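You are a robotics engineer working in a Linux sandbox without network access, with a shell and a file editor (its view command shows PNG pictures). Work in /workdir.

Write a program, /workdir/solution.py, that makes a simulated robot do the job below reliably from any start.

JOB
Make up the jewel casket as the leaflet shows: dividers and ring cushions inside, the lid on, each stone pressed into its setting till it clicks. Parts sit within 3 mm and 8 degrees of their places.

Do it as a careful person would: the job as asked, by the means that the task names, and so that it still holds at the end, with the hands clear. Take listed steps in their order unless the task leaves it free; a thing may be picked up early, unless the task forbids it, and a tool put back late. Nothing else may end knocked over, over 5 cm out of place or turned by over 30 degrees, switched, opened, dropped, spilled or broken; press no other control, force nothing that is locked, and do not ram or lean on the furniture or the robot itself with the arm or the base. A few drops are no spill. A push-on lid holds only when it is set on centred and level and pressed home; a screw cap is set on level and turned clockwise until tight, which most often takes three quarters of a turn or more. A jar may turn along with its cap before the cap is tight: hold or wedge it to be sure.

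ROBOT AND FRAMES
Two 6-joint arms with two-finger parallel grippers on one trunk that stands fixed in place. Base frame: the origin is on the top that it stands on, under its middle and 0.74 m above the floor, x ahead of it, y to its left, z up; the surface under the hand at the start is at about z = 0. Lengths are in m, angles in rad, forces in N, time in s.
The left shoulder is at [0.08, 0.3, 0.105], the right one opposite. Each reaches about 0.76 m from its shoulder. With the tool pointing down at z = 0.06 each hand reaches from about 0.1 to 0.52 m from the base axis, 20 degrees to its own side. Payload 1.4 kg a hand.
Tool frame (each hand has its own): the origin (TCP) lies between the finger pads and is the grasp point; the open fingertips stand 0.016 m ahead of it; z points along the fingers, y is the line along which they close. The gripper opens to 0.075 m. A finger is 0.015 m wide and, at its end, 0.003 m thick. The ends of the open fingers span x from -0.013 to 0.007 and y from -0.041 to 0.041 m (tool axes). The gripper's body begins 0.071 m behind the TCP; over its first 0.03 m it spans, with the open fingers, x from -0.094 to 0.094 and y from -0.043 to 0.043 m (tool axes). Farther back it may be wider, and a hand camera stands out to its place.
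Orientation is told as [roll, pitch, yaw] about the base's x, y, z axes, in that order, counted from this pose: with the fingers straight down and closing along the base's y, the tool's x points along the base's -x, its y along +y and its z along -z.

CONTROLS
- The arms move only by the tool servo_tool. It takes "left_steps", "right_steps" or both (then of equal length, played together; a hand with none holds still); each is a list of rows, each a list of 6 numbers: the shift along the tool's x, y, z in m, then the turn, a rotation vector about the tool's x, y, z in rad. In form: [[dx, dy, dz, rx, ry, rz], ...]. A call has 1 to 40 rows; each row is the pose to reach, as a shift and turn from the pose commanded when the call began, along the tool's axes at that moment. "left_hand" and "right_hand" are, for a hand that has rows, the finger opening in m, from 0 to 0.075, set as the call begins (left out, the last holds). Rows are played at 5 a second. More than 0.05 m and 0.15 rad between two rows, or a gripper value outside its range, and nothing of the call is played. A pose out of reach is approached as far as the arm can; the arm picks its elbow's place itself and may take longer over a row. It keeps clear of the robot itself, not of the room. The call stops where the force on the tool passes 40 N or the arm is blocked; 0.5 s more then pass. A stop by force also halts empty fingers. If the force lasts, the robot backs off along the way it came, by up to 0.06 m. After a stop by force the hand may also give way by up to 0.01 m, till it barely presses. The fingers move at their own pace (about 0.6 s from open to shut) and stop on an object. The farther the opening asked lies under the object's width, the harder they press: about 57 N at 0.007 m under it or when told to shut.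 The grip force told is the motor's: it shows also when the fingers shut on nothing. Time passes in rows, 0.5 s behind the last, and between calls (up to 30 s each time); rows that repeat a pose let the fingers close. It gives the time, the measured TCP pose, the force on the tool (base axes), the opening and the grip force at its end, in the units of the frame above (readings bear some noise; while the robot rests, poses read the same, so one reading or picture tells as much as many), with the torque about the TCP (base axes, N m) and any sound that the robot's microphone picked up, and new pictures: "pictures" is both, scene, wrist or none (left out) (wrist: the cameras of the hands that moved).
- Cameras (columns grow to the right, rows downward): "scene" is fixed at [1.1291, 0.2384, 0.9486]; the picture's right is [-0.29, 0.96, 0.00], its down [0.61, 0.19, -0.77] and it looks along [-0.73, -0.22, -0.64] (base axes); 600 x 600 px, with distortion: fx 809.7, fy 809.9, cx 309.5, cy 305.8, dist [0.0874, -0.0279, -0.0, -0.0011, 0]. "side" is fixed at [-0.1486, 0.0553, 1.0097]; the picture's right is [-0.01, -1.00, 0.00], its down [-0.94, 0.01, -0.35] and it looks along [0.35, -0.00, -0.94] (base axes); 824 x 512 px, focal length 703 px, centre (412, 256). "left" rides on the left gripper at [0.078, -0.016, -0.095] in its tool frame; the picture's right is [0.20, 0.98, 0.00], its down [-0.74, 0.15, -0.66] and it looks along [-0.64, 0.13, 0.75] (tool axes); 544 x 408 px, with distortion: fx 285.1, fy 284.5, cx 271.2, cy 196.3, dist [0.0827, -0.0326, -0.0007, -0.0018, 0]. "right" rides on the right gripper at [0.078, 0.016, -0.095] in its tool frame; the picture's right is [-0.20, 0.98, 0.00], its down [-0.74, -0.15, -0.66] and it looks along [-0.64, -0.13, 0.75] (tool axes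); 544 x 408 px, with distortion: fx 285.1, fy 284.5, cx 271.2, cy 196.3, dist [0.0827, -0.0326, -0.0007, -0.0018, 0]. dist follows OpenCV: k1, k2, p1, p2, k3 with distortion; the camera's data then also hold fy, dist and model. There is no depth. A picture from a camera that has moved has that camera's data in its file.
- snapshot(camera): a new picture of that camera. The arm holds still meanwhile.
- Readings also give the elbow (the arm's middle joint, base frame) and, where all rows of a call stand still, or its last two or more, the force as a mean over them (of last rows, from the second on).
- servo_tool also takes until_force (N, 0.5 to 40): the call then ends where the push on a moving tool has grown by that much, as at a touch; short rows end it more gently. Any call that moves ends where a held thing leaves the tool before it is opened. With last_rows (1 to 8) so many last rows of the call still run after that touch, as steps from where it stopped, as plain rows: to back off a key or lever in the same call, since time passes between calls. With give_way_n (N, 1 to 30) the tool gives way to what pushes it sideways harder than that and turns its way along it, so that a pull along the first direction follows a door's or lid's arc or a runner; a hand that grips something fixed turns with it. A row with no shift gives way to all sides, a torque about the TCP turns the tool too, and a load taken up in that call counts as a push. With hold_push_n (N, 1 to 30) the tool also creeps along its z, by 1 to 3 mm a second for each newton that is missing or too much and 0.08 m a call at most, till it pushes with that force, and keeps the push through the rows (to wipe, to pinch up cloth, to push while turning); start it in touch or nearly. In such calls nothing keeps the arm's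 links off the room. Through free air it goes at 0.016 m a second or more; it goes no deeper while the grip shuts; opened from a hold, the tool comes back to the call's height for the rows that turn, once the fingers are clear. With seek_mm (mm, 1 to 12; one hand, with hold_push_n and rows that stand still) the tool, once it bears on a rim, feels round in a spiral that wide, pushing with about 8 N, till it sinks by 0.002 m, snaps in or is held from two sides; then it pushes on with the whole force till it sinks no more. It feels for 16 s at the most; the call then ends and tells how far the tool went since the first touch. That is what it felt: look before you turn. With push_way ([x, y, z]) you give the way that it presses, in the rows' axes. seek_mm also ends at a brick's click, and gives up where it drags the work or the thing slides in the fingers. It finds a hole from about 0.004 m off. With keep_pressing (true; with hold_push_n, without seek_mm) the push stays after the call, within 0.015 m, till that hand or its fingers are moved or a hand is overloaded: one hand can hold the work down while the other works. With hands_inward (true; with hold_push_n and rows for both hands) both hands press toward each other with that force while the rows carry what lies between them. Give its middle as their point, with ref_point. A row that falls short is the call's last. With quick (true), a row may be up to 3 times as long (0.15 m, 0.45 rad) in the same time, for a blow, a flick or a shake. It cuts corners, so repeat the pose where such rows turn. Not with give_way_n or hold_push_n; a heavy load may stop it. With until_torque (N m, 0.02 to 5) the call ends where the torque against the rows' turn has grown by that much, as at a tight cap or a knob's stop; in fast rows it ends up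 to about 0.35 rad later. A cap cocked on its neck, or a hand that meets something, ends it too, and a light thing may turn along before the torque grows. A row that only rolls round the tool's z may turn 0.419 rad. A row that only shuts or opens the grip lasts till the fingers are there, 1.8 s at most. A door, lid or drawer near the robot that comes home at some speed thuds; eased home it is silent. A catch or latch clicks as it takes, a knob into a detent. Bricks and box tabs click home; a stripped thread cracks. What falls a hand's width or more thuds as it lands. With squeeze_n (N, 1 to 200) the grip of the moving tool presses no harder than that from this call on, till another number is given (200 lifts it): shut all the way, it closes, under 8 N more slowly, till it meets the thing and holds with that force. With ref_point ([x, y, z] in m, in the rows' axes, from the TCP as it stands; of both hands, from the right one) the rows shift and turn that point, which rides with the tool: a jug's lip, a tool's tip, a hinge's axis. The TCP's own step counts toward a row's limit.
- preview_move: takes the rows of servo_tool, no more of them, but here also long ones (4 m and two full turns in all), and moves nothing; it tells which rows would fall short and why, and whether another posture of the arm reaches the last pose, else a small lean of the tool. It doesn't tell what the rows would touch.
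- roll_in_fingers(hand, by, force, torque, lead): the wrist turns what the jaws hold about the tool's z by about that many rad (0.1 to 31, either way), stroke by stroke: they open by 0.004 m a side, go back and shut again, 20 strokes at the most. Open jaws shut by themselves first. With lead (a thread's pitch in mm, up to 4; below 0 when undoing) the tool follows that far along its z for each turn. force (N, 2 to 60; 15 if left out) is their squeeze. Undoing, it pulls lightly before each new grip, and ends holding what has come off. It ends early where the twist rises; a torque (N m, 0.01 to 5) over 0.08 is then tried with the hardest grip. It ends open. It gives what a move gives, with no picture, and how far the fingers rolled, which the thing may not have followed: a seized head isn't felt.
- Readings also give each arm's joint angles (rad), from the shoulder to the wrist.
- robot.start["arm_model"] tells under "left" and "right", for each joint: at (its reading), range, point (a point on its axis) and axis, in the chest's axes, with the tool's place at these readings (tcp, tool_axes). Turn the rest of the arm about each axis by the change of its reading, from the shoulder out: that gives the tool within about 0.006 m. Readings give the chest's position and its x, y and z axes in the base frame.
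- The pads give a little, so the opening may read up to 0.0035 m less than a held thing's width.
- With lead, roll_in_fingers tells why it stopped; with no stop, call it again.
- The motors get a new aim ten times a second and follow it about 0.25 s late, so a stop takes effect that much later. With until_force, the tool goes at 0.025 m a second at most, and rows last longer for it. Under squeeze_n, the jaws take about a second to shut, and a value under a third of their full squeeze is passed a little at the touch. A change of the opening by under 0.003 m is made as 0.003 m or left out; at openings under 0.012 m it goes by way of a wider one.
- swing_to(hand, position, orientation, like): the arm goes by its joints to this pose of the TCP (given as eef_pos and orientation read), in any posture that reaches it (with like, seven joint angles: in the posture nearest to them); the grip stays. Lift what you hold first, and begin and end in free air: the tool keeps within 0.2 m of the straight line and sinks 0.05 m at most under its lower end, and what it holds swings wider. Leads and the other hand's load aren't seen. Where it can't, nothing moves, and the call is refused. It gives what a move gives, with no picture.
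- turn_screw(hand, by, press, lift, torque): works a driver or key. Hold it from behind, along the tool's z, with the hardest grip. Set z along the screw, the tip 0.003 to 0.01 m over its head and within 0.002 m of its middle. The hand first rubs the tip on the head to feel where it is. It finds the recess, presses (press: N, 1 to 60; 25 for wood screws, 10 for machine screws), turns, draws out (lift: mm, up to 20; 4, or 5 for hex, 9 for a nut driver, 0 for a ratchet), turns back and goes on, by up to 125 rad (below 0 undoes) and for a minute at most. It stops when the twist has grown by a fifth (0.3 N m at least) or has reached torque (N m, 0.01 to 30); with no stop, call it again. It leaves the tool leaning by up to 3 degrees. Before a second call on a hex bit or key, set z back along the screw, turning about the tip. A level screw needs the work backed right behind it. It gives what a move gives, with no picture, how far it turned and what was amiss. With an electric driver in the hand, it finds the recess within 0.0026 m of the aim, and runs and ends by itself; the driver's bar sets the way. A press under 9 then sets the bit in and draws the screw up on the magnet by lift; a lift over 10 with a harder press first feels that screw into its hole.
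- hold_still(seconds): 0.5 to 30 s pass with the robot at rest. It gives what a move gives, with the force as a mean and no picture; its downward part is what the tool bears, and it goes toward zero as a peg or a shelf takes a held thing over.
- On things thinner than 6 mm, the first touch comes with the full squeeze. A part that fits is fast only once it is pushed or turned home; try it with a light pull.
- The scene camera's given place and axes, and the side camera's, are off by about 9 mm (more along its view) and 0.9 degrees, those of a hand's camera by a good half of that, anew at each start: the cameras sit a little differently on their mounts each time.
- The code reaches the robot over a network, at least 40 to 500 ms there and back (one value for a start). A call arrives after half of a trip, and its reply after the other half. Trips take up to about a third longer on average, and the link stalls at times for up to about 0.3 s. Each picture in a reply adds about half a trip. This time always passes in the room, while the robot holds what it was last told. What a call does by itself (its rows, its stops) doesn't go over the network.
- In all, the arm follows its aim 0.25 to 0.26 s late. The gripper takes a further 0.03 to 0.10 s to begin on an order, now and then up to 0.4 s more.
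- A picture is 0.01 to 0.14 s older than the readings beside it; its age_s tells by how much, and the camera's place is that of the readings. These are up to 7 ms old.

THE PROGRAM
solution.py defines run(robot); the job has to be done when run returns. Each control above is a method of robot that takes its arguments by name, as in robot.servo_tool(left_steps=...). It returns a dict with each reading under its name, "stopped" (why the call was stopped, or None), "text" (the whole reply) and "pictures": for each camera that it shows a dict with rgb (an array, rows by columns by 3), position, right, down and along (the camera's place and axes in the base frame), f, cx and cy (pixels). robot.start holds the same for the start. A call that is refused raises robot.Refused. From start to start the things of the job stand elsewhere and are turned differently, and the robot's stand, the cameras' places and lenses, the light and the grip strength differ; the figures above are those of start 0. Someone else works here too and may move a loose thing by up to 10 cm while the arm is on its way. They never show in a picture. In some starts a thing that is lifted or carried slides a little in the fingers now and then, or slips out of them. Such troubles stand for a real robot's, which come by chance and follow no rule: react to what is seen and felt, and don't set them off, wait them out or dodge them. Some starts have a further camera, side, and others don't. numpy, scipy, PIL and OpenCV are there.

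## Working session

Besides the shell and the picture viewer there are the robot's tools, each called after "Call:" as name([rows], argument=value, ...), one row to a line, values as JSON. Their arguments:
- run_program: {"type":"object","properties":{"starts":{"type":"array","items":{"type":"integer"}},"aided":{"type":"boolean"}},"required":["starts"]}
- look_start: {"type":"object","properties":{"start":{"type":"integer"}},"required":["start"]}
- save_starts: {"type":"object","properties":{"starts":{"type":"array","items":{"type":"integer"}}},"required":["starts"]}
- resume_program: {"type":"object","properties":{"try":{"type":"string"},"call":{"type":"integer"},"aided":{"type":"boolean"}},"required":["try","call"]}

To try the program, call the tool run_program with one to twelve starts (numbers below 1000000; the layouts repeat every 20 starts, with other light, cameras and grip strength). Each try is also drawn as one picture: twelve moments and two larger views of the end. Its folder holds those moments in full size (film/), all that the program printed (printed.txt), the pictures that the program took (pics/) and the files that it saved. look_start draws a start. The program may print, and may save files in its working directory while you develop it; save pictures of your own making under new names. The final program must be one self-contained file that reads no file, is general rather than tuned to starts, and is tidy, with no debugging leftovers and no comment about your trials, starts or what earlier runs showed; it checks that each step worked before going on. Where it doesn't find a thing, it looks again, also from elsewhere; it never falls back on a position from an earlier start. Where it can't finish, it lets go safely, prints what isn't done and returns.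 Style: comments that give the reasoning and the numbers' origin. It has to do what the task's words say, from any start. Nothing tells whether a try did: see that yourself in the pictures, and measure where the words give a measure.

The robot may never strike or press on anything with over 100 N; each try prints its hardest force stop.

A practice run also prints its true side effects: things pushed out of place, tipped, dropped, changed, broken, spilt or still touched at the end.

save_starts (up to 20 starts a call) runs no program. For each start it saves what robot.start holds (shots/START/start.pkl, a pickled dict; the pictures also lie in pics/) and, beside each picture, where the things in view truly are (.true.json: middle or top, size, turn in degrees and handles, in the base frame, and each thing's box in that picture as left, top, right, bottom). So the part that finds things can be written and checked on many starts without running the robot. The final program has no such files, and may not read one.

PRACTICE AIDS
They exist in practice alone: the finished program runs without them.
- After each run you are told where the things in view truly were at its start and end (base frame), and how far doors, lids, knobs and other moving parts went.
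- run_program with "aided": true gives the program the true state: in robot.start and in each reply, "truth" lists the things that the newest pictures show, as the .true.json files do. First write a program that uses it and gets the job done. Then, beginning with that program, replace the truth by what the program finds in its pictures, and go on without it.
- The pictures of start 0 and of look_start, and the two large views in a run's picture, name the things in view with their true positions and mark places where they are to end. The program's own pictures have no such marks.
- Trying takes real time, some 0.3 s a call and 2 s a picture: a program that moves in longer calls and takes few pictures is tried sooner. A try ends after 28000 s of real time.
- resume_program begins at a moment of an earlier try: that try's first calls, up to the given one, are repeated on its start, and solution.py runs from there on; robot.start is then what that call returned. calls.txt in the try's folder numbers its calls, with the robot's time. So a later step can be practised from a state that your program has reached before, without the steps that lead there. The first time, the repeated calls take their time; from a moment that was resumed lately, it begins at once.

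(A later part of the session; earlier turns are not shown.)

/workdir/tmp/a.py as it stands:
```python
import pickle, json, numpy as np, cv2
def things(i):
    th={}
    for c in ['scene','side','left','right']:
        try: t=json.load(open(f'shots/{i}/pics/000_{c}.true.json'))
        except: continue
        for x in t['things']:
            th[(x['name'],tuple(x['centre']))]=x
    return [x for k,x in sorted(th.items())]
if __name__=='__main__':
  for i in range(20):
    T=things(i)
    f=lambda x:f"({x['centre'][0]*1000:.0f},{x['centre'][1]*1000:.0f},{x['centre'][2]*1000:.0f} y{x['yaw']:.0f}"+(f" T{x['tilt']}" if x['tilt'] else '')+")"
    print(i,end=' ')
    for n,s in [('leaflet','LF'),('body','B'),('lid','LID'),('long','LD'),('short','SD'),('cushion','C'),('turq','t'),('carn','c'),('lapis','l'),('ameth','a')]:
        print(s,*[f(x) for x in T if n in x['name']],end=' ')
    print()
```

```bash
cd /workdir; cat src/30_model.py src/40_arm.py
```

```text
# ---------------------------------------------------------------- the arm's model

JOINTS = [0, 1, 3, 4, 5, 6]  # the readings list seven; the third does not exist on this arm
TOOL_DOWN = np.diag([-1.0, 1.0, -1.0])  # the tool's axes at roll, pitch and yaw 0


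def tool_pose(position, yaw=0.0, pitch=0.0, roll=0.0):
    matrix = pose(position)
    matrix[:3, :3] = Rotation.from_euler('xyz', (roll, pitch, yaw)).as_matrix() @ TOOL_DOWN
    return matrix


class Chain:
    """An arm's nominal kinematics in the base frame, from robot.start['arm_model']."""

    def __init__(self, model, chest):
        self.axes = unit(np.array(model['axis'], float)[JOINTS])
        self.points = np.array(model['point'], float)[JOINTS] + chest
        self.zero = np.array(model['at'], float)[JOINTS]
        self.limits = np.array(model['range'], float)[JOINTS]
        self.tool = pose(np.array(model['tcp']) + chest)
        self.tool[:3, :3] = Rotation.from_matrix(np.array(model['tool_axes']).T).as_matrix()

    def forward(self, angles):
        """The tool's pose, and each joint's axis and a point on it."""
        moved, axes, points = np.eye(4), np.zeros((6, 3)), np.zeros((6, 3))
        for k in range(6):
            axes[k] = moved[:3, :3] @ self.axes[k]
            points[k] = moved[:3, :3] @ self.points[k] + moved[:3, 3]
            turn = pose(turn=self.axes[k] * (angles[k] - self.zero[k]))
            turn[:3, 3] = self.points[k] - turn[:3, :3] @ self.points[k]
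            moved = moved @ turn
        return moved @ self.tool, axes, points

    def solve(self, target, seed=None):
        """Joint angles for a tool pose, elbow up and whatever the limits; None if too far."""
        angles = self._seed(target) if seed is None else np.array(seed, float)
        for _ in range(30):
            tool, axes, points = self.forward(angles)
            error = np.r_[target[:3, 3] - tool[:3, 3],
                          cv2.Rodrigues(target[:3, :3] @ tool[:3, :3].T)[0].ravel()]
            if np.abs(error).max() < 2e-5:
                return angles
            slope = np.r_[np.cross(axes, tool[:3, 3] - points).T, axes.T]
            step = np.linalg.solve(slope.T @ slope + 1e-5 * np.eye(6), slope.T @ error)
            angles += step * min(1, 0.4 / np.abs(step).max())
        return None

    def _seed(self, target):
        """A half-bent arm that points at the wrist's place, with the hand rolled to suit."""
        wrist = apply(target, (-0.044, 0, -0.2)) - self.points[0]
        bearing = np.arctan2(wrist[1], wrist[0])
        roll = yaw_of(target[:3, :3] @ TOOL_DOWN) - bearing
        roll = (roll + np.pi) % (2 * np.pi) - np.pi
        upright = np.sign(self.forward(self.zero)[1][5, 2])
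        return np.array([bearing * self.axes[0, 2], 0.3, 1.6, 1.2, np.pi / 2, roll * upright])

    def margin(self, angles):
        return np.minimum(angles - self.limits[:, 0], self.limits[:, 1] - angles).min()

    def load(self, angles):
        """The torque of the arm's own weight about each joint, from rough link masses in kg."""
        tool, axes, points = self.forward(angles)
        masses = [(1.15, (points[1] + points[2]) / 2), (0.7, (points[2] + points[3]) / 2),
                  (0.45, points[4]), (0.37, points[5]), (0.75, apply(tool, (-0.035, 0, -0.1)))]
        torque = np.zeros(6)
        for link, (mass, middle) in enumerate(masses, start=2):
            moment = np.cross(middle - points[:link], -9.81 * mass * UP)
            torque[:link] += (axes[:link] * moment).sum(1)
        return torque


class Calibration:
    """A Kalman filter for where the hand truly is, given the joint readings.

    Its 28 states are errors of: the arm's base (a twist), the joints' zeros, the hand on its
    flange (a twist), the stiffness of four joints, and what else holds only near the present
    posture. The spreads and the two tables below come from fitting these states to views of
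    the bench; they leave about 0.4 mm and 0.1 degrees.
    """

    BASE, ZEROS, FLANGE, FLEX, LOCAL = (slice(0, 6), slice(6, 12), slice(12, 18), slice(18, 22),
                                        slice(22, 28))
    FLEX_PER_NM = np.array([0, 0.07, 0.06, 0.48, 0.28, 0]) * DEG
    BACKLASH = np.array([0.1, 0.02, 0.01, 0.02, 0.05, 0.06]) * DEG
    LOCAL_SPREAD = np.array([0.08, 0.06, 0.08, 0.12, 0.12, 0.15]) * DEG

    def __init__(self, chain):
        self.chain = chain
        self.base = np.eye(4)
        self.state = np.zeros(28)
        self.covariance = np.diag(np.r_[
            np.array([30, 30, 5]) * MM, np.array([0.3, 0.7, 6]) * DEG,
            np.array([0.6, 0.9, 0.9, 2.5, 2.0, 2.2]) * DEG,
            np.array([0.6, 0.8, 1.0]) * MM, np.full(3, 0.3 * DEG),
            np.array([0.04, 0.1, 0.2, 0.25]) * DEG, self.LOCAL_SPREAD] ** 2)
        self.sense = np.zeros(6)  # the side of its backlash that each joint last drove on

    def travel(self, change):
        """The further the joints have turned, the less of the local errors still holds."""
        self.sense = np.clip(self.sense + change / 0.003, -1, 1)
        keep = np.ones(28)
        keep[self.LOCAL] = np.exp(-np.linalg.norm(change) / 0.8 - 0.01)
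        self.state *= keep
        self.covariance *= np.outer(keep, keep)
        self.covariance[self.LOCAL, self.LOCAL] += np.diag(
            (1 - keep[self.LOCAL] ** 2) * self.LOCAL_SPREAD ** 2)

    def _joint_errors(self, angles):
        flex = self.FLEX_PER_NM + np.r_[0, self.state[self.FLEX], 0]
        return (self.state[self.ZEROS] + self.state[self.LOCAL] - self.BACKLASH * self.sense
                + flex * self.chain.load(angles))

    def ends(self):
        return self.base @ from_twist(self.state[self.BASE]), from_twist(self.state[self.FLANGE])

    def tool(self, angles):
        """The true pose of the tool in the bench frame at these readings."""
        base, flange = self.ends()
        return base @ self.chain.forward(angles + self._joint_errors(angles))[0] @ flange

    def angles_for(self, target, seed=None):
        """The readings at which the tool truly has this pose; None if it is too far away."""
        base, flange = self.ends()
        angles = self.chain.solve(inverse(base) @ target @ inverse(flange), seed)
        if angles is None:
            return None
        return angles - self._joint_errors(angles - self.state[self.ZEROS])

    def _slope(self, angles):
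        """How each state moves the hand, as a twist in the bench frame."""
        base, _ = self.ends()
        tool, axes, points = self.chain.forward(angles + self._joint_errors(angles))
        joints = carry_twist(base) @ np.r_[np.cross(points, axes).T, axes.T]
        return np.hstack([carry_twist(base), joints, carry_twist(base @ tool),
                          (joints * self.chain.load(angles))[:, 1:5], joints])

    def doubt(self, angles):
        """The covariance of the hand's pose, as a twist in the bench frame."""
        slope = self._slope(angles)
        return slope @ self.covariance @ slope.T

    def correct(self, angles, fit):
        """Takes in a fit of the bench that was made with the doubt above as its covariance.

        Where the bench seems shifted one way, the hand is off the other way. The fit has
        already weighed the picture against the prediction, so its result is passed on to the
        states in full.
        """
        slope = self._slope(angles)
        doubt = slope @ self.covariance @ slope.T
        gain = self.covariance @ slope.T @ np.linalg.inv(doubt)
        self.state -= gain @ to_twist(fit.place)
        self.covariance -= gain @ (doubt - fit.covariance) @ gain.T


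# ---------------------------------------------------------------- moving an arm

WIDE_OPEN = 0.075
TRAVEL_HEIGHT = 0.115  # the fingertips then pass 1 cm over a stone on the knob of the closed lid
LIMIT_MARGIN = 0.025  # rad kept from a joint's end, so that small corrections remain possible


class Trouble(Exception):
    """A step did not work out; the text says what was seen or felt."""


def between(start, end, share):
    """The pose at this share of the straight way from one pose to another."""
    return start @ from_twist(to_twist(inverse(start) @ end) * share)


def raised(matrix, height):
    return pose((0, 0, height)) @ matrix


class Arm:
    """One arm with its hand and camera. Its poses are the true ones, in the bench frame."""

    def __init__(self, robot, side):
        self.robot, self.side = robot, side
        self.chain = Chain(robot.start['arm_model'][side], np.array(robot.start['chest position']))
        self.calibration = Calibration(self.chain)
        self.angles = self._read_angles(robot.start)
        self.aim = self.angles  # where the arm would be if nothing held it back
        self.reply = robot.start
        self.heard = ''
        self.load = None  # the part in the fingers
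        picture = robot.start['pictures'][side]
        camera = pose(picture['position'])
        camera[:3, :3] = Rotation.from_matrix(
            np.column_stack([picture[key] for key in ('right', 'down', 'along')])).as_matrix()
        self.mount = inverse(self.chain.forward(self.angles)[0]) @ camera
        self.mount_doubt = spread(np.array([4, 4, 8]) * MM, 0.35 * DEG)
        self.mount_views = []
        self.gain = np.ones(3)
        self.placed = False  # whether it knows where the bench is

    def _read_angles(self, reply):
        """The joint angles behind the read pose, which has more digits than they have."""
        roll, pitch, yaw = reply[self.side + '_orientation']
        rough = np.array(reply[self.side + '_joint angles'])[JOINTS]
        exact = self.chain.solve(tool_pose(reply[self.side + '_eef_pos'], yaw, pitch, roll), rough)
        return rough if exact is None else exact

    @property
    def tool(self):
        return self.calibration.tool(self.angles)

    @property
    def gap(self):
        return self.reply[self.side + '_finger_gap']

    @property
    def foot(self):
        """Where the arm's first axis stands."""
        return apply(self.calibration.ends()[0], self.chain.points[0]) * (1, 1, 0)

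    def reach(self, target, seed=None):
        """The readings for a tool pose; None if the joints do not allow it."""
        angles = self.calibration.angles_for(target, seed)
        return angles if angles is not None and self.chain.margin(angles) > LIMIT_MARGIN else None

    def lean_to_reach(self, target):
        """Readings for the nearest pose with the same TCP. The wrist's pitch ends at 88 degrees,
        so high or far away the fingers have to point outward."""
        axis = unit(np.cross(target[:3, 3] - self.foot, UP))
        for lean in np.arange(0, 70, 3) * DEG:
            leaning = target.copy()
            leaning[:3, :3] = pose(turn=axis * lean)[:3, :3] @ target[:3, :3]
            angles = self.calibration.angles_for(leaning)
            if angles is not None:
                angles[5] = np.clip(angles[5], *(self.chain.limits[5] * 0.98))
                if self.chain.margin(angles) > LIMIT_MARGIN:
                    return angles
        return None

    def aim_at(self, point, distance, roll=0.0):
        """Readings that point the fingers at a point from this far, as upright as possible.
        The camera's clearest view is of what lies that way."""
        outward = point - self.foot
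        heading = np.arctan2(outward[1], outward[0]) + roll
        for lean in np.arange(0, 55, 5) * DEG:
            place = (pose(point, unit(np.cross(outward, UP)) * lean)
                     @ tool_pose(UP * distance, heading))
            angles = self.reach(place)
            if angles is not None and place[2, 3] > TRAVEL_HEIGHT - 5 * MM:
                return angles
        return None

    def send(self, rows, gap=None, **options):
        """One call of servo_tool."""
        options[self.side + '_steps'] = [[float(value) for value in row] for row in rows]
        if gap is not None:
            options[self.side + '_hand'] = float(np.clip(gap, 0, WIDE_OPEN))
        self.reply = self.robot.servo_tool(**options)
        angles = self._read_angles(self.reply)
        self.calibration.travel(angles - self.angles)
        self.angles = angles
        self.heard += str(self.reply.get('heard') or '')
        return self.reply

    def wait(self, rows=1, **options):
        return self.send(np.zeros((rows, 6)), **options)

    def follow(self, path, touching=False, **options):
        """Plays a list of joint readings. Rows count from the last command, not from where the
        arm is. In free air they are given from the read pose, which cancels the sag that was
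        left; in touch, from the last aim, so that the push does not add up unseen."""
        if not touching:
            self.aim = self.angles
        for first in range(0, len(path), 20):
            origin = inverse(self.chain.forward(self.aim)[0])
            steps = path[first:first + 20]
            rows = [to_twist(origin @ self.chain.forward(angles)[0]) for angles in steps]
            if self.send(rows, **options)['stopped']:
                self.aim = self.angles
                return False
            self.aim = steps[-1]
        return True

    def lean_on(self, targets):
        """Aims at some poses in turn, a row each. What is in the way is pressed with about
        0.5 N for each millimetre that the aim lies beyond it."""
        path = [self.aim]
        for target in targets:
            angles = self.calibration.angles_for(target, path[-1])
            if angles is None:
                raise Trouble(f'the {self.side} arm cannot reach that far')
            path += self._joint_steps(path[-1], angles, 0.02)
        self.follow(path[1:], touching=True)

    def ease(self):
        """Takes the push back; else the hand would plunge as soon as the fingers open."""
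        self.lean_on([self.tool])

    def _joint_steps(self, start, end, stride):
        """Even steps between two postures, short enough for servo_tool's 0.05 m and 0.15 rad."""
        probes = [self.chain.forward(start + (end - start) * share)[0]
                  for share in np.linspace(0, 1, 9)]
        moves = np.array([to_twist(inverse(a) @ b) for a, b in zip(probes, probes[1:])])
        count = 8 * max(np.linalg.norm(moves[:, :3], axis=1).max() / stride,
                        np.linalg.norm(moves[:, 3:], axis=1).max() / 0.13)
        count = int(np.ceil(count + 1e-6))
        return [start + (end - start) * (k + 1) / count for k in range(count)]

    def _straight(self, target, stride):
        """Readings along the straight line to a pose, with the fingers leaning where needed."""
        start, path = self.tool, [self.angles]
        count = int(np.ceil(np.linalg.norm(target[:3, 3] - start[:3, 3]) / stride + 1e-6))
        for k in range(count):
            place = between(start, target, (k + 1) / count)
            angles = self.calibration.angles_for(place, path[-1])
            if angles is None or self.chain.margin(angles) < 0.003:
                angles = self.lean_to_reach(place)
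            if angles is None:
                raise Trouble(f'the {self.side} arm cannot reach that far')
            path += self._joint_steps(path[-1], angles, 1.3 * stride)
        return path[1:]

    def slide(self, target, stride=0.012, **options):
        """Moves straight to a pose. False if the move was stopped."""
        return self.follow(self._straight(target, stride), **options)

    def move(self, target, stride=0.012, **options):
        """A straight move on which nothing should be met."""
        if not self.slide(target, stride, **options):
            raise Trouble(f'the {self.side} arm was stopped: {self.reply["stopped"]}')

    def settle(self, target, within=0.4 * MM):
        """Corrects until the tool is at the pose: friction leaves each move 1 to 2 mm short."""
        for _ in range(5):
            error = to_twist(inverse(self.tool) @ target)
            if np.linalg.norm(error[:3]) < within and np.linalg.norm(error[3:]) < 15 * within:
                break
            self.move(target)

    def rise(self, height=TRAVEL_HEIGHT):
        missing = height - self.tool[2, 3]
        if missing > 4 * MM:
            self.move(raised(self.tool, missing), stride=0.02)

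    def swing(self, angles, **options):
        """Goes to a posture by the joints, above all that stands on the bench."""
        self.rise()
        path = [self.angles]
        for step in self._joint_steps(self.angles, angles, 0.1):
            place = self.calibration.tool(step)
            sagging = TRAVEL_HEIGHT - 5 * MM - place[2, 3]
            lifted = self.lean_to_reach(raised(place, sagging)) if sagging > 0 else None
            path += self._joint_steps(path[-1], step if lifted is None else lifted, 0.035)
        if not self.follow(path[1:], **options):
            raise Trouble(f'the {self.side} arm was stopped: {self.reply["stopped"]}')

    def travel(self, target, **options):
        """Goes to a pose from straight above."""
        above = self.lean_to_reach(raised(target, max(TRAVEL_HEIGHT - target[2, 3], 0)))
        if above is None:
            raise Trouble(f'the {self.side} arm cannot reach that far')
        self.swing(above, **options)
        self.move(target, stride=0.02)

    def set_gap(self, gap, **options):
        """The fingers take up to 1 s from open to shut, and start up to 0.5 s late."""
        self.wait(3 + int(abs(self.gap - gap) / 0.015), gap=gap, **options)

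    def _view(self, picture, tool, gap):
        view = View(picture, self.gain)
        view.camera = tool @ self.mount
        for corners in [solid.corners for solid in finger_solids(gap)] + [HAND_FACE]:
            view.block_out(apply(tool, corners))
        return view

    def picture(self):
        """A view from the hand's camera, posed as the calibration expects."""
        return self._view(self.wait(pictures='wrist')['pictures'][self.side], self.tool, self.gap)

    def blank_view(self, tool):
        """The geometry of a view from another pose, for planning."""
        return self._view(self.robot.start['pictures'][self.side], tool, WIDE_OPEN)

    def calibrate_mount(self, view):
        """The camera sits some millimetres off its stated place; the empty fingers show where.
        A few views at different openings fix it to about 0.1 mm."""
        opening = round(self.gap, 2)
        if self.load is not None or self.gap < 0.01 or self.mount_views.count(opening) >= 3:
            return
        in_hand = copy.copy(view)
        in_hand.camera, in_hand.blocked = self.mount, np.zeros_like(view.blocked)
        fit = Fit([in_hand], finger_solids(self.gap), np.eye(4), self.mount_doubt,
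                  (6, 3, 2) if self.mount_views else (30, 20, 12, 6, 3, 2), hidden_on_fingers)
        if fit.share > 0.35:
            self.mount, self.mount_doubt = inverse(fit.place) @ self.mount, fit.covariance
            self.mount_views.append(opening)
            view.camera = self.tool @ self.mount

    def balance_colours(self, view):
        """Scales the colour channels so that the mat always looks the same, whatever the light."""
        colours, valid, points = view.plan(MAT_TOP, (0, 0), MAT_HALF - 0.01, 4 * MM)
        valid &= (np.abs(points[..., :2]) > (0.065, 0.09)).any(-1) & is_mat(colours)
        if valid.sum() > 100:
            change = MAT_COLOUR / np.median(colours[valid], axis=0)
            self.gain = self.gain * change
            view.rgb *= change.astype(np.float32)
```

```bash
cd /workdir; cat src/60_bench.py dev/build.sh dev/logtail.py dev/common.py dev/x3.py dev/pics.py
```

```text
# ---------------------------------------------------------------- the bench

class Bench:
    """What is known of the bench and the things on it, and the looking that keeps it known."""

    def __init__(self, robot):
        self.arms = [Arm(robot, 'right'), Arm(robot, 'left')]
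        self.casket = np.eye(4)
        self.casket_untouched = True
        self.leaflet = None
        self.parts = []

    # ------------------------------------------------------------ keeping the arms calibrated

    def look(self, arm):
        """Takes a picture and corrects the arm's calibration by the board's outlines in it."""
        view = arm.picture()
        arm.calibrate_mount(view)
        self._track(arm, view)
        return view

    def _track(self, arm, view):
        marks = [MAT, FRAME] + ([OPENING] + RIBS if self.casket_untouched else [])
        doubt = arm.calibration.doubt(arm.angles)
        ahead = carry_twist(pose(-apply(arm.tool, (0, 0, 0.05))))[:3]
        pixels = np.sqrt(np.linalg.eigvalsh(ahead @ doubt @ ahead.T).max()) * view.focal[0] / 0.2
        reaches = [reach for reach in (20, 14, 10) if reach < 5 * pixels] + [6, 4, 3, 2, 2]
        fit = Fit([view], marks, np.eye(4), doubt, reaches, hidden_on_bench)
        if fit.count > 40 and fit.share > 0.4:
            arm.calibration.correct(arm.angles, fit)
            view.camera = arm.tool @ arm.mount
        return fit

    def find_board(self, arm):
        """Finds the casket from the base frame; from then on the arm works in the bench frame."""
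        known = [apply(inverse(other.calibration.base), (0, 0, 0)) for other in self.arms
                 if other.placed]
        # Both arms must reach the casket, so it stands near the middle line, about 0.3 m ahead.
        guesses = known + [np.array([0.29, y, 0]) for y in (-0.07, 0.08, -0.22, 0.22)]
        for _ in range(9):
            angles = arm.aim_at(guesses.pop(0), 0.17) if guesses else None
            if angles is None:
                continue
            arm.swing(angles, gap=WIDE_OPEN)
            view = arm.picture()
            arm.calibrate_mount(view)
            place, share = spot_casket(view, (0.3, 0))
            fit = Fit([view], [OPENING, FRAME], place, spread(0.01, 0.08), (14, 10, 7, 5, 3),
                      hidden_on_bench)
            if share > 0.6 and fit.share > 0.5:
                middle = apply(fit.place, UP * 0.03)
                arm.calibration.base = inverse(flat(*middle[:2], 0, yaw_of(fit.place)))
                arm.placed = True
                view.camera = arm.tool @ arm.mount
                self._track(arm, view)
                arm.balance_colours(view)
                return view
            if share > 0.15:
                guesses.insert(0, place[:3, 3])
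        raise Trouble(f'the {arm.side} camera did not find the casket')

    # ------------------------------------------------------------ what is in the way

    def furniture(self):
        """The tall things. Until the leaflet is located, it counts as wide and near."""
        base = self.arms[0].calibration.base
        things = [Obstacle(base, 0.05, None, 0, 0.045), Obstacle(base, 0.04, None, 0, 0.095),
                  Obstacle(base, 0.022, None, 0, 1.0)]  # the mast between the arms
        for arm in self.arms:
            foot = pose(arm.foot)
            things += [Obstacle(foot, 0.04, None, 0, 0.06), Obstacle(foot, 0.06, None, 0.06, 0.16)]
        place, half_width = (flat(0.135, 0), 0.3) if self.leaflet is None else (self.leaflet, 0.212)
        slab = place @ pose(turn=(0, LEAFLET_LEAN, 0)) @ pose((0.1, 0, 0))
        return things + [Obstacle(slab, 0.1, half_width, -0.1, LEAFLET_LENGTH)]

    def park(self, arm):
        """Brings an arm out to its own side, clear of the other one."""
        outward = 1 if arm.side == 'left' else -1
        place = tool_pose(arm.foot + (0.14, outward * 0.1, 0.15), outward * 0.6)
        if np.linalg.norm(arm.tool[:3, 3] - place[:3, 3]) > 0.03:
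            arm.swing(arm.lean_to_reach(place))

    def use(self, arm):
        for other in self.arms:
            if other is not arm:
                self.park(other)

    # ------------------------------------------------------------ searching

    def _seen_from(self, arm, angles, cells):
        """Which cells a view from this posture would show close and clear."""
        view = arm.blank_view(arm.calibration.tool(angles))
        near = np.linalg.norm(cells - view.eye, axis=1) < 0.38
        pixels = view.project(cells)
        shown = view.shows(pixels + np.array([(0, 0), (9, 0), (-9, 0), (0, 9)])[:, None], 14).all(0)
        return shown & near & ~behind_block(cells, view.eye, CASKET_BODY * (1.25, 1.15, 1))

    def viewpoints(self, interest):
        """Yields an arm and a posture at a time, each showing the most of what is still unseen.
        The interest is a function that gives a weight for each place on the table."""
        cells = np.array(list(itertools.product(np.arange(-0.26, 0.27, 0.02),
                                                np.arange(-0.5, 0.51, 0.02), [0.012])))
        furniture = self.furniture()
        weights = interest(cells) * np.all([thing.distance(cells) > 0 for thing in furniture], 0)
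        options = []
        for arm, x, y, roll in itertools.product(self.arms, (-0.16, -0.07, 0.02, 0.1),
                                                 np.arange(-0.4, 0.41, 0.1), (-1.3, 0, 1.3)):
            aim = np.array([x, y, 0])
            angles = arm.aim_at(aim, 0.16, roll)
            if angles is None or not 0.1 < np.linalg.norm(aim - arm.foot) < 0.46:
                continue
            if clearance(apply(arm.calibration.tool(angles), hand_points(WIDE_OPEN)),
                         furniture) > 0.025:
                options.append((arm, angles, self._seen_from(arm, angles, cells)))
        last = None
        while options:
            gains = [weights[seen].sum() * (1.5 if arm is last else 1) for arm, _, seen in options]
            last, angles, seen = options.pop(int(np.argmax(gains)))
            weights = np.where(seen, weights * 0.1, weights)
            yield last, angles
#!/bin/bash
# usage: build.sh [experiment file]; none -> final
cd /workdir
if [ -z "$1" ]; then cat src/[0-9]*.py > solution.py; else cat src/[0-9]*.py dev/$1.py dev/logtail.py > solution.py; fi
python3 -m py_compile solution.py && wc -l solution.py


import pickle, traceback, time
class Logged:
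    def __init__(s,r): s.r=r; s.start=r.start; s.Refused=r.Refused; s.log=[('start',{},r.start,'')]; s.tag=''; s.truth=r.start.get('truth')
    def __getattr__(s,n):
        def f(**k):
            o=getattr(s.r,n)(**k); s.log.append((n,k,o,s.tag))
            if o.get('pictures') and 'truth' in o: s.truth=o['truth']
            return o
        return f
np.set_printoptions(suppress=True,linewidth=200,precision=2)
def run(robot):
    global LOG
    LOG=Logged(robot); t=time.process_time()
    try: experiment(LOG)
    except Exception: print(traceback.format_exc()[-1500:])
    print('calls',len(LOG.log),'pics',sum(len(l[2].get('pictures') or ()) for l in LOG.log),'cpu %.0f'%(time.process_time()-t))
    pickle.dump(LOG.log,open('log.pkl','wb'))
import sys,glob,pickle,os
sys.path.insert(0,'/workdir/dev')
for _f in sorted(glob.glob('/workdir/src/[0-9]*.py')): exec(compile(open(_f).read(),_f,'exec'),globals())
from mont import mont
np.set_printoptions(suppress=True,linewidth=200,precision=3)
def mount0(h):
    s=1 if h=='right' else -1
    z=np.array([-.6435,-s*.1335,.7537]);x=np.array([-s*.2028,.9792,0]);M=pose([.0778,s*.0162,-.095]);M[:3,:3]=Rotation.from_matrix(np.c_[x,np.cross(z,x),z]).as_matrix();return M
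def readpose(o,h): r=o[h+'_orientation']; return tool_pose(o[h+'_eef_pos'],r[2],r[1],r[0])
def overlay(view,items,s=1.5,crop=None,gamma=.8,text=''):
    x0,y0,x1,y1=crop or (0,0,544,300)
    im=cv2.resize((255*(np.clip(view.rgb[y0:y1,x0:x1,::-1],0,255)/255.)**gamma).astype('uint8'),None,fx=s,fy=s,interpolation=cv2.INTER_CUBIC)
    for solids,place in items:
        for so in solids:
            p,_=outline(apply(place,so.corners),view.eye,3/285/s*1.5)
            for u in view.project(p):
                u=(u-[x0,y0]+.5)*s-.5
                if 0<=u[0]<im.shape[1]-1 and 0<=u[1]<im.shape[0]-1: im[int(round(u[1])),int(round(u[0]))]=(0,255,255)
    cv2.putText(im,str(text),(3,13),0,.45,(0,255,255),1)
    return im


def experiment(robot):
    B=Bench(robot); V=[]; T={}
    origin=np.array([t for t in robot.start['truth'] if 'long' in t['name']][0]['centre'])+[.085,-.2,-.023]
    def upd():
        for t in robot.truth: T[t['name'],tuple(np.round(t['centre'],2))]=t
    def keep(a,v,tag): V.append(dict(side=a.side,i=len(robot.log)-1,tag=tag,camera=v.camera,tool=a.tool,gap=a.gap,gain=a.gain)); upd()
    upd()
    for a in B.arms:
        a.calibrate_mount(View(robot.start['pictures'][a.side],a.gain)); v=B.find_board(a); keep(a,v,'boot'); print(a.side,'gain',a.gain,len(robot.log)); B.park(a)
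    core=lambda c: ((np.abs(c[:,0])<.2)&(np.abs(c[:,1])<.41))*1.
    for k,(a,q) in zip(range(9),B.viewpoints(core)):
        B.use(a); a.swing(q); v=a.picture(); a.calibrate_mount(v); t0=a.tool; F=B._track(a,v); keep(a,v,'survey')
        print('survey',a.side,a.tool[:3,3]*1e3,'n %d share %.2f'%(F.count,F.share),to_twist(inverse(t0)@a.tool)*[1e3,1e3,1e3,57,57,57])
    rng=np.random.default_rng(1); done=[]
    for t in sorted(T.values(),key=lambda t:t['centre'][1]):
        if not any(n in t['name'] for n in('stone','cushion','lid')) or any(np.linalg.norm(np.subtract(t['centre'],d))<.01 for d in done): continue
        done.append(t['centre']); c=np.array(t['centre'])-origin; a=min(B.arms,key=lambda a:np.linalg.norm(c-a.foot)); B.use(a); n=0; r0=rng.uniform(-.6,.6)
        if 'stone' in t['name'] and t['tilt']==0 and rng.random()<.5: continue
        for roll,ahead in [(r0+.6,.05),(r0-.6,0)]+[(rng.uniform(-1.7,1.7),rng.uniform(0,.06)) for _ in range(20)]:
            h=np.arctan2(*(c-a.foot)[1::-1])+roll; P=tool_pose(c+[-ahead*np.cos(h),-ahead*np.sin(h),.075 if 'lid' in t['name'] else .06],h); q=a.lean_to_reach(P)
            if q is None: continue
            P=a.calibration.tool(q)
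            if clearance(apply(P,hand_points(.075)),B.furniture()+[Obstacle(np.eye(4),.05,.07,0,.046)])<.012: continue
            a.travel(P); keep(a,B.look(a),t['name']); n+=1
            if n==2: break
    for a in B.arms: B.park(a)
    pickle.dump((V,list(T.values()),origin),open('views.pkl','wb'))
import sys,pickle,cv2,numpy as np
sys.path.insert(0,'/workdir/dev');from mont import mont
# pics.py RUN cols scale crop(x0,y0,x1,y1|-) idx...
L=pickle.load(open(f'/workdir/runs/{sys.argv[1]}/log.pkl','rb'));ims=[];s=float(sys.argv[3]);c=(0,0,544,408) if sys.argv[4]=='-' else eval(sys.argv[4])
for i in sys.argv[5:]:
    for h,p in L[int(i)][2]['pictures'].items():
        im=cv2.resize((255*(p['rgb'][c[1]:c[3],c[0]:c[2],::-1]/255.)**.75).astype('uint8'),None,fx=s,fy=s,interpolation=cv2.INTER_CUBIC if s>=1 else cv2.INTER_AREA);cv2.putText(im,f'{i} {L[int(i)][3]}',(3,13),0,.45,(0,255,255),1);ims.append(im)
mont(ims,'/workdir/tmp/m.png',int(sys.argv[2]))
```

```bash
cd /workdir; cat dev/xb.py dev/x2.py; python3 tmp/a.py | head -150
```

```text
DIV=[Solid(block(-86.5,-83.5,136.5,263.5,12,34),'wood')]+[Solid(block(-31.5,51.5,y-1.5,y+1.5,12,34),'wood') for y in(135,190)]
class XB:
    def __init__(s,robot):
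        s.r=robot; s.arms={h:Arm(robot,h) for h in('left','right')}; s.marks=[MAT,FRAME,OPENING]+RIBS
        s.T={}; s.upd(robot.start['truth'])
        s.origin=np.array([t for t in robot.start['truth'] if 'long' in t['name']][0]['centre'])+[.085,-.2,-.023]
    def upd(s,T):
        for t in T:
            L=s.T.setdefault(t['name'],[])
            if not any(np.linalg.norm(np.subtract(t['centre'],u['centre']))<.008 for u in L): L.append(t)
    def look(s,a,tag='',mount=False):
        s.r.tag=tag; v=a.picture()
        if mount: a.calibrate_mount(v)
        if a.load is not None: v.block_out(apply(a.tool@a.load[1],a.load[0]))
        return s.track(a,v,tag)
    def track(s,a,v,tag=''):
        D=a.calibration.doubt(a.angles); p=apply(a.tool,[0,0,.05]); A=carry_twist(pose(-p))[:3]
        sig=np.sqrt(np.linalg.eigvalsh(A@D@A.T).max())*v.focal[0]/.2
        reaches=[r for r in (20,14,10,6,4) if r<max(5*sig,6.5)]+[3,2,2]
        F=Fit([v],s.marks,np.eye(4),D,reaches,hidden_on_bench); t0=a.tool
        if F.count>40: a.calibration.correct(a.angles,F); v.camera=a.tool@a.mount
        if not 'QUIET' in globals() or F.share<.6: print('look',len(s.r.log)-1,tag,a.side,'sig %.1f n %d share %.2f'%(sig,F.count,F.share),'corr',to_twist(inverse(t0)@a.tool)*[1e3,1e3,1e3,57,57,57],'at',a.tool[:3,3]*1e3)
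        return v
    def boot(s,sides=('right','left')):
        guess=np.array([.29,-.07,0])
        for h in sides:
            a=s.arms[h]; sg=1 if h=='right' else -1; a.calibrate_mount(View(s.r.start['pictures'][h],a.gain))
            for k in range(4):
                a.swing(a.aim_at(guess,.17)); v=a.picture(); a.calibrate_mount(v); G,share=spot_casket(v,(.3,-.05))
                F=Fit([v],[OPENING,FRAME],G,spread(.01,.08),(14,10,7,5,3),hidden_on_bench); print(h,'boot share %.2f %.2f'%(share,F.share),F.count)
                if share>.15: guess=G[:3,3]
                if share>.6 and F.share>.5: break
            G=F.place; o=apply(G,[0,0,.03]); a.calibration.base=inverse(flat(o[0],o[1],0,yaw_of(G))); v.camera=a.tool@a.mount
            s.track(a,v)
            for k,(x,y,d,r) in enumerate(((-.03,-.06,.14,-60),(0,-.1,.15,60),(-.05,-.27,.16,0),(.02,-.04,.13,0))):
                q=a.aim_at(np.array([x,y*sg,0]),d,r*sg*DEG)
                if q is not None: a.swing(q,gap=.075 if k<3 else .014); s.look(a,'survey',mount=True)
            print(h,'mount',a.mount[:3,3]*1e3,np.sqrt(np.diag(a.mount_doubt))*1e3)
            s.park(a)
    def park(s,a):
        sg=1 if a.side=='right' else -1
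        a.swing(a.lean_to_reach(tool_pose(a.foot+[.18,-sg*.09,.15],-sg*.45)))
    def place(s,name,k=0):
        t=s.T[[n for n in s.T if name in n][0]][k]
        return flat(*(np.array(t['centre'])-s.origin-[0,0,t['size'][2]/2]),t['yaw']*DEG),t
    def true(s,name):
        return [(np.round((np.array(t['centre'])-s.origin)*1e3).tolist(),t['yaw'],t['tilt']) for t in s.r.truth if name in t['name']]
def force(a): return np.array(a.reply[a.side+'_ft_force'])
def extra(a): return [l for l in a.reply['text'].splitlines() if not l.startswith(('left_','right_','chest','time_s')) and 'joints allow' not in l]
def show(a,tag=''): print('  ',tag,a.tool[:3,3]*1e3,'rot',to_twist(a.tool@pose(turn=(0,np.pi,0)))[3:]/DEG,'F',force(a),'gap %.1f'%(a.gap*1e3),a.reply[a.side+'_gripper_force'],a.reply['stopped'] or '',*extra(a))
def touch_test(B,a,x,y,z):
    a.travel(tool_pose([x,y,z+.03]),gap=.014); a.settle(tool_pose([x,y,z+.02])); B.look(a,'touch')
    for k in range(5):
        a.send([[0,0,.002,0,0,0]]*3); show(a)
    B.look(a,'touched')
def choose(a,cands):
    ok=[c for c in cands if all(a.reach(t) is not None for t in c)]
    return max(ok,key=lambda c:min(a.chain.limits[5,1]-abs(a.reach(t)[5]) for t in c))
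def pick(B,a,G,place,corners,opening,tag,squeeze=200):
    a.travel(raised(G,.035),gap=opening); B.look(a,tag+' hover'); a.settle(raised(G,.02)); a.move(G,stride=.007); a.settle(G); B.look(a,tag+' at')
    a.set_gap(0,squeeze_n=squeeze); show(a,'gripped'); H=inverse(a.tool)@place; a.load=(corners,H); B.look(a,tag+' gripped')
    a.move(raised(a.tool,.03),stride=.008); show(a,'lifted'); B.look(a,tag+' lifted'); print('   truth',B.true(tag)); return H
def hover(B,a,P,h,tag):
    a.travel(raised(P,h+.012)); B.look(a,tag+' over'); a.settle(raised(P,h)); B.look(a,tag+' hover'); a.settle(raised(P,h)); show(a,'hover'); print('   want',P[:3,3]*1e3,'truth',B.true(tag))
def sink(B,a,P,over,tag,step=.002):
    z=a.tool[2,3]
    while z>P[2,3]-over:
        z-=step; T=P.copy(); T[2,3]=a.tool[2,3]-step; a.follow([a.calibration.angles_for(T,a.angles)]*2); show(a,'z %.1f'%((a.tool[2,3]-P[2,3])*1e3))
        if force(a)[2]>20 or a.reply['stopped']: break
    B.look(a,tag+' down'); print('   truth',B.true(tag))
def release(B,a,gap,tag):
    a.ease(); a.set_gap(gap); show(a,'released'); a.load=None; a.move(raised(a.tool,.035),stride=.008); B.look(a,tag+' after'); print('   truth',B.true(tag),B.true('body'))

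TIP=.0145
def wiggle(B,a,Q,tag,push=.007):
    for k in range(14):
        left=a.tool[2,3]-Q[2,3]
        if left<.0008 and k>0: break
        z0=a.tool[2,3]; top=max(left-push,-.004); r=0 if k==0 or gone>.002 else .0015
        a.lean_on([pose((r*np.cos(t),r*np.sin(t),top))@Q for t in np.arange(8 if r else 1)*np.pi/4]+[raised(Q,top)]); gone=z0-a.tool[2,3]; show(a,'w%d r%.1f left %.1f'%(k,r*1e3,(a.tool[2,3]-Q[2,3])*1e3))
def divider(B,a,P,goal,half,gs,tag):
    G,Q=choose(a,[(P@g,goal@flat(0,0,0,s)@g) for s in(0,np.pi) for g in gs])
    H=pick(B,a,G,P,block(-half,half,-1.5,1.5,0,22),.02,tag); H[1,3]=0; W=Q@H; W=goal@flat(0,0,0,0 if abs(yaw_of(inverse(goal)@W))<1 else np.pi); Q=W@inverse(H)
    th=2.5/half; E=lambda x,z,t: W@pose((x*MM,0,z*MM),(0,t,0))@inverse(H)
    a.travel(E(-1.5,42,th)); B.look(a,tag+' over'); a.settle(E(-1.5,35,th)); B.look(a,tag+' hover'); a.settle(E(-1.5,35,th)); a.settle(E(-1.5,29,th)); show(a,'in'); 
    a.aim=a.angles; a.lean_on([E(0,29,th),E(2,29,th),E(3,29,th)]); show(a,'wall'); a.lean_on([E(3,28,th/2),E(3,26,0),E(2.5,25,0)]); show(a,'level'); a.lean_on([E(0,24,0)]); show(a,'mid'); B.look(a,tag+' mid')
    wiggle(B,a,Q,tag); B.look(a,tag+' down'); release(B,a,.014,tag)
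def dividers(B,a):
    divider(B,a,flat(-.085,.2,.012,np.pi/2),flat(0,0,.016,np.pi/2),63.5,[tool_pose([sx*.011,0,.022-.015+TIP],y) for sx,y in((-1,0),(1,np.pi))],'long')
    for y0,y1 in((.135,-.022),(.19,.022)):
        divider(B,a,flat(.01,y0,.012,0),flat(0,y1,.016,0),41.5,[tool_pose([.012,0,.022-.014+TIP],0),tool_pose([-.012,0,.022-.014+TIP],np.pi)],'short')
def push(a,n,rows=8,**k):
    a.send(np.zeros((rows,6)),hold_push_n=n,**k); a.aim=a.angles; show(a,'push %d t=%.1f'%(n,a.reply['time_s']))
def cushions(B,a):
    for k,x in enumerate((.0205,-.0205)):
        P,t=B.place('cushion',k); goal=flat(x,0,.016,np.pi/2)
        G,Q=choose(a,[(P@g,goal@flat(0,0,0,s)@g) for s in(0,np.pi) for g in [tool_pose([0,0,.02-.009+TIP],y) for y in(np.pi/2,-np.pi/2)]])
        H=pick(B,a,G,P,block(-20,20,-18,18,0,20),.06,'cushion',squeeze=20); 
        hover(B,a,Q,.034,'cushion'); a.aim=a.angles; wiggle(B,a,raised(Q,.012),'cushion'); B.look(a,'cushion down'); release(B,a,a.gap+.008,'cushion')
        T=a.tool.copy(); T[:3,:3]=Q[:3,:3]; T[:3,3]=(x,0,.05+TIP); a.move(raised(T,.01)); a.set_gap(.016,squeeze_n=200); a.settle(T); a.aim=a.angles
        for z in(.044,.040,.036,.032,.028,.024): T[2,3]=z+TIP; a.lean_on([T]); show(a,'tip %.1f'%((a.tool[2,3]-TIP)*1e3))
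        release(B,a,.016,'cushion')
def lid(B,a):
    P,t=B.place('lid'); goal=flat(0,0,.044,np.pi/2)
    G,Q=choose(a,[(P@g,goal@flat(0,0,0,s)@g) for s in(0,np.pi) for g in [tool_pose([0,0,.0175+TIP],y) for y in np.arange(12)*np.pi/6]])
    H=pick(B,a,G,P,block(-69,69,-47,47,0,9),.034,'lid'); hover(B,a,Q,.006,'lid'); a.aim=a.angles; wiggle(B,a,raised(Q,-.006),'lid') if 0 else None
    for z in (0,-3,-6,-9,-12): a.lean_on([raised(Q,z*MM)]); show(a,'z %.1f'%((a.tool[2,3]-Q[2,3])*1e3))
    B.look(a,'lid down'); print(B.true('lid')); push(a,15); push(a,28); B.look(a,'lid pressed'); release(B,a,.034,'lid')
def stone(B,a,name,k,goal,half,yaws,syms,tip=.0045):
    P,t=B.place(name,k)
    G,Q=choose(a,[(P@g,goal@flat(0,0,0,s)@g) for s in syms for g in [tool_pose([0,0,tip+TIP],y) for y in yaws]])
    H=pick(B,a,G,P,block(-half,half,-8,8,0,14),.03,name); H[1,3]=0; Q=goal@flat(0,0,0,yaw_of(inverse(goal)@Q@H))@inverse(H); hover(B,a,Q,.007,name); a.aim=a.angles
    for z in (3,0,-3,-6): a.lean_on([raised(Q,z*MM)]); show(a,'z %.1f'%((a.tool[2,3]-Q[2,3])*1e3))
    B.look(a,name+' down'); a.heard=''
    for n in(10,20,30):
        push(a,n)
        if 'click' in a.heard: break
    B.look(a,name+' pressed'); release(B,a,a.gap+.008,name)
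QUIET=1
def experiment(robot):
    B=XB(robot); B.boot()
    a=B.arms['left']; dividers(B,a); cushions(B,a); B.park(a); B.marks=[MAT,FRAME]
    a=B.arms['right']; lid(B,a); z=[t for t in robot.truth if 'lid' in t['name']][0]['centre'][2]-.015
    R=np.arange(12)*np.pi/6
    stone(B,a,'turq',0,flat(-.029,-.05,z+.0085),7,R,R)
    stone(B,a,'lapis',0,flat(0,-.036,z+.0085),7,R[::3],R[::3])
    B.park(a)
0 LF (511,33,133 y-90) B LID (317,-148,27 y165) LD (180,202,23 y-90) SD (275,137,23 y0) (275,192,23 y0) C (319,340,10 y5) (373,263,22 y162) t (120,4,7 y-2) (171,-193,19 y-165) (334,15,19 y-134) (390,-327,7 y124) c (116,-94,7 y39) (164,-317,7 y158) l (252,-278,19 y-131) (357,-276,19 y-128) a (431,-275,8 y-115 T90) 
1 LF (572,-146,133 y-93) B LID (377,-273,27 y-90) LD (230,102,23 y-90) SD (325,37,23 y0) (325,92,23 y0) C (248,209,22 y103) (299,134,22 y-121) t (240,-32,19 y163) (246,-380,19 y-165) (247,-84,19 y-97) (295,-283,19 y122) c (163,-336,7 y-80) (209,-396,19 y-52) l (298,-193,19 y-177) (404,-365,19 y179) a (299,-237,19 y136) 
2 LF B (315,2,29 y-90) LID (377,-173,27 y-90) LD (230,202,23 y-90) SD (325,137,23 y0) (325,192,23 y0) C (266,325,18 y162 T41) (450,314,18 y87 T36) t (146,-176,7 y-80 T90) (193,-241,19 y-16) (342,94,19 y124) (388,-69,19 y-176) c (220,-49,19 y149) (250,-335,7 y60) l (308,-147,19 y89) (405,-283,19 y-161) a (490,-281,7 y177) 
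3 LF B (315,-48,29 y-90) LID (377,-223,27 y-90) LD (230,152,23 y-90) SD (325,87,23 y0) (325,142,23 y0) C (271,278,16 y-174 T26) (439,223,22 y-42) t (206,-39,19 y0) (227,20,19 y-95) (234,-357,19 y-155) (389,8,19 y5) c (157,-253,7 y166) (314,-336,19 y61) l (346,-322,19 y99) (388,-74,19 y119) a (413,-334,19 y-156) 
4 LF B (315,2,29 y-90) LID (377,-173,27 y-90) LD (230,202,23 y-90) SD (325,137,23 y0) (325,192,23 y0) C (176,270,18 y-106 T30) (395,253,22 y27) t (146,-203,7 y-80) (234,-25,19 y53) (259,-324,7 y69) (266,-132,19 y-113) c (200,53,19 y51) (396,-327,7 y-69 T90) l (301,-324,7 y124) (348,-337,7 y5 T180) a (445,-315,7 y-147) 
5 LF (523,-64,133 y-90) B LID (384,-433,23 y16 T12) LD (180,102,23 y-90) SD (275,37,23 y0) (275,92,23 y0) C (222,201,22 y-115) (384,226,18 y-50 T20) t (126,-355,7 y74) (144,20,19 y-163) (187,-422,7 y-169) (258,-323,19 y68) c (126,-133,7 y105) (245,-390,19 y-122) l (213,-378,19 y-83) (338,-73,19 y-174) a (156,-424,7 y-47) 
6 LF (555,42,133 y-91) B LID (377,-173,27 y-90) LD (230,202,23 y-90) SD (325,137,23 y0) (325,192,23 y0) C (287,299,22 y76) (377,300,22 y-102) t (149,218,7 y20) (163,-253,7 y-24) (390,46,19 y7) (393,-323,7 y61) c (178,-91,7 y-61 T90) (343,-331,7 y52) l (280,-123,19 y-90) (412,-272,19 y-129) a (326,-294,19 y-108) 
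7 LF B LID (331,-373,27 y-135) LD (230,2,23 y-90) SD (325,-63,23 y0) (325,-8,23 y0) C (176,91,18 y71 T35) (415,139,14 y151 T15) t (197,-424,19 y-22) (218,-202,19 y-174) (365,-544,7 y-2 T90) (373,-480,19 y-130) c (165,-197,7 y-100) (437,-533,7 y90) l (265,-526,7 y50) a (336,-480,19 y-113) 
8 LF B (315,2,29 y-90) LID (377,-173,27 y-90) LD (230,202,23 y-90) SD (325,137,23 y0) (325,192,23 y0) C (283,297,22 y31) (353,300,22 y93) t (160,-93,7 y94) (213,-190,19 y117) (260,-317,7 y-73) (301,-231,19 y-77) c (153,18,7 y72) (314,-280,19 y-54) l (421,-270,19 y-89) a (407,-303,19 y167) 
9 LF (527,-48,133 y-87) B LID (309,-203,27 y96) LD (180,152,23 y-90) SD (275,87,23 y0) (275,142,23 y0) C (246,242,22 y136) (354,189,22 y-47) t (124,-56,7 y-70) (183,-225,19 y2) (217,-377,7 y-56) (230,-269,19 y-74) c (170,-44,19 y-10) (172,-384,7 y-48) l (274,-325,19 y142) (277,59,19 y140) a (380,-410,7 y72) 
10 LF B (315,-98,29 y-90) LID (377,-273,27 y-90) LD (230,102,23 y-90) SD (325,37,23 y0) (325,92,23 y0) C (372,206,22 y174) (452,149,18 y-12 T25) t (147,-268,7 y180) (228,1,19 y140) (287,-427,7 y-132) (329,-447,7 y180 T90) c (168,-185,7 y48) (410,-434,7 y-143) l (284,-194,19 y-135) (389,11,19 y85) a (468,-388,8 y161 T136) 
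11 LF B LID (380,-360,27 y85) LD (230,2,23 y-90) SD (325,-63,23 y0) (325,-8,23 y0) C (200,111,22 y-91) (402,104,22 y-32) t (181,-209,7 y-13) (231,-505,19 y-17) (236,-373,19 y-41) (398,-524,7 y120) c (177,-133,7 y-90 T90) (301,-433,19 y-14) l (262,-432,19 y162) (301,-320,19 y-89) a (420,-470,19 y53) 
12 LF B (315,2,29 y-90) LID (377,-173,27 y-90) LD (230,202,23 y-90) SD (325,137,23 y0) (325,192,23 y0) C (302,284,22 y-46) (411,336,16 y56 T21) t (144,-224,7 y-4) (158,-141,7 y-16) (309,-96,19 y104) (379,-285,19 y-91) c (160,-3,7 y-66) (390,-318,12 y93 T44) l (217,-336,7 y-176) (308,-189,19 y41) a (285,-334,7 y90) 
13 LF B (315,52,29 y-90) LID (386,-123,27 y-114) LD (230,252,23 y-90) SD (325,187,23 y0) (325,242,23 y0) C (274,321,22 y21) (434,353,22 y13) t (163,73,7 y8) (234,-8,19 y-166) (296,-254,19 y-147) (393,-247,19 y21) c (229,104,19 y-178) (269,-71,19 y-13) l (269,-169,19 y-163) (429,-279,7 y-178) a (201,-275,7 y130) 
14 LF (569,-76,133 y-95) B LID (377,-273,27 y-90) LD (230,102,23 y-90) SD (325,37,23 y0) (325,92,23 y0) C (356,169,22 y-124) (368,240,10 y-149) t (156,-219,7 y146) (170,-93,7 y-33) (223,-384,19 y-35) (255,-437,7 y21) c (156,-342,7 y106) (202,-427,7 y-12) l (349,-398,19 y82) (388,-406,19 y-104) a (283,-291,19 y-156) 
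15 LF B (315,2,29 y-90) LID (377,-173,27 y-90) LD (230,202,23 y-90) SD (325,137,23 y0) (325,192,23 y0) C (264,330,16 y12 T26) (410,321,18 y-171 T31) t (164,-230,7 y-30) (175,-102,7 y17) (208,-284,19 y27) (405,-306,19 y-134) c (150,-85,7 y120 T90) (358,-340,7 y-28 T90) l (208,-333,7 y51) (314,-298,19 y-5) a (261,-175,19 y-87) 
16 LF (521,-123,133 y-91) B LID (327,-273,27 y-90) LD (180,102,23 y-90) SD (275,37,23 y0) (275,92,23 y0) C (294,195,22 y-122) (401,175,18 y-5 T28) t (143,-189,19 y159) (169,-130,19 y14) (223,-192,19 y118) (259,-273,19 y18) c (185,-191,19 y92) (366,-430,7 y38) l (164,-405,19 y-117) (190,-435,7 y-83) a (325,-395,19 y77) 
17 LF B (315,2,29 y-90) LID (377,-173,27 y-90) LD (230,202,23 y-90) SD (325,137,23 y0) (325,192,23 y0) C (224,321,19 y46 T24) (387,252,22 y-2) t (197,-202,19 y16) (220,-21,19 y-65) (384,-287,19 y-109) (425,-299,19 y-147) c (158,-156,7 y-152) (260,-241,19 y41) l (342,-328,7 y132) (433,-262,19 y-99) a (330,-294,19 y-5) 
18 LF B (315,2,29 y-90) LID (377,-173,27 y-90) LD (230,202,23 y-90) SD (325,137,23 y0) (325,192,23 y0) C (300,277,22 y-54) (387,336,16 y132 T15) t (197,-185,19 y178) (221,31,19 y86) (284,-213,19 y170) (411,-325,7 y155) c (179,10,7 y-94 T90) (269,-264,19 y11) l (260,-102,19 y77) (359,-265,19 y149) a (338,-331,7 y26) 
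19 LF B (265,52,29 y-90) LID (327,-123,27 y-90) LD (180,252,23 y-90) SD (275,187,23 y0) (275,242,23 y0) C (277,389,10 y102) (384,335,22 y110) t (127,-76,7 y89 T90) (154,-24,19 y75) (252,-275,7 y29 T132) (270,-227,19 y26) c (105,177,7 y-177) (225,158,19 y-4) l (259,-105,19 y-177) (343,-282,7 y175) a (309,-273,7 y-13) 
```

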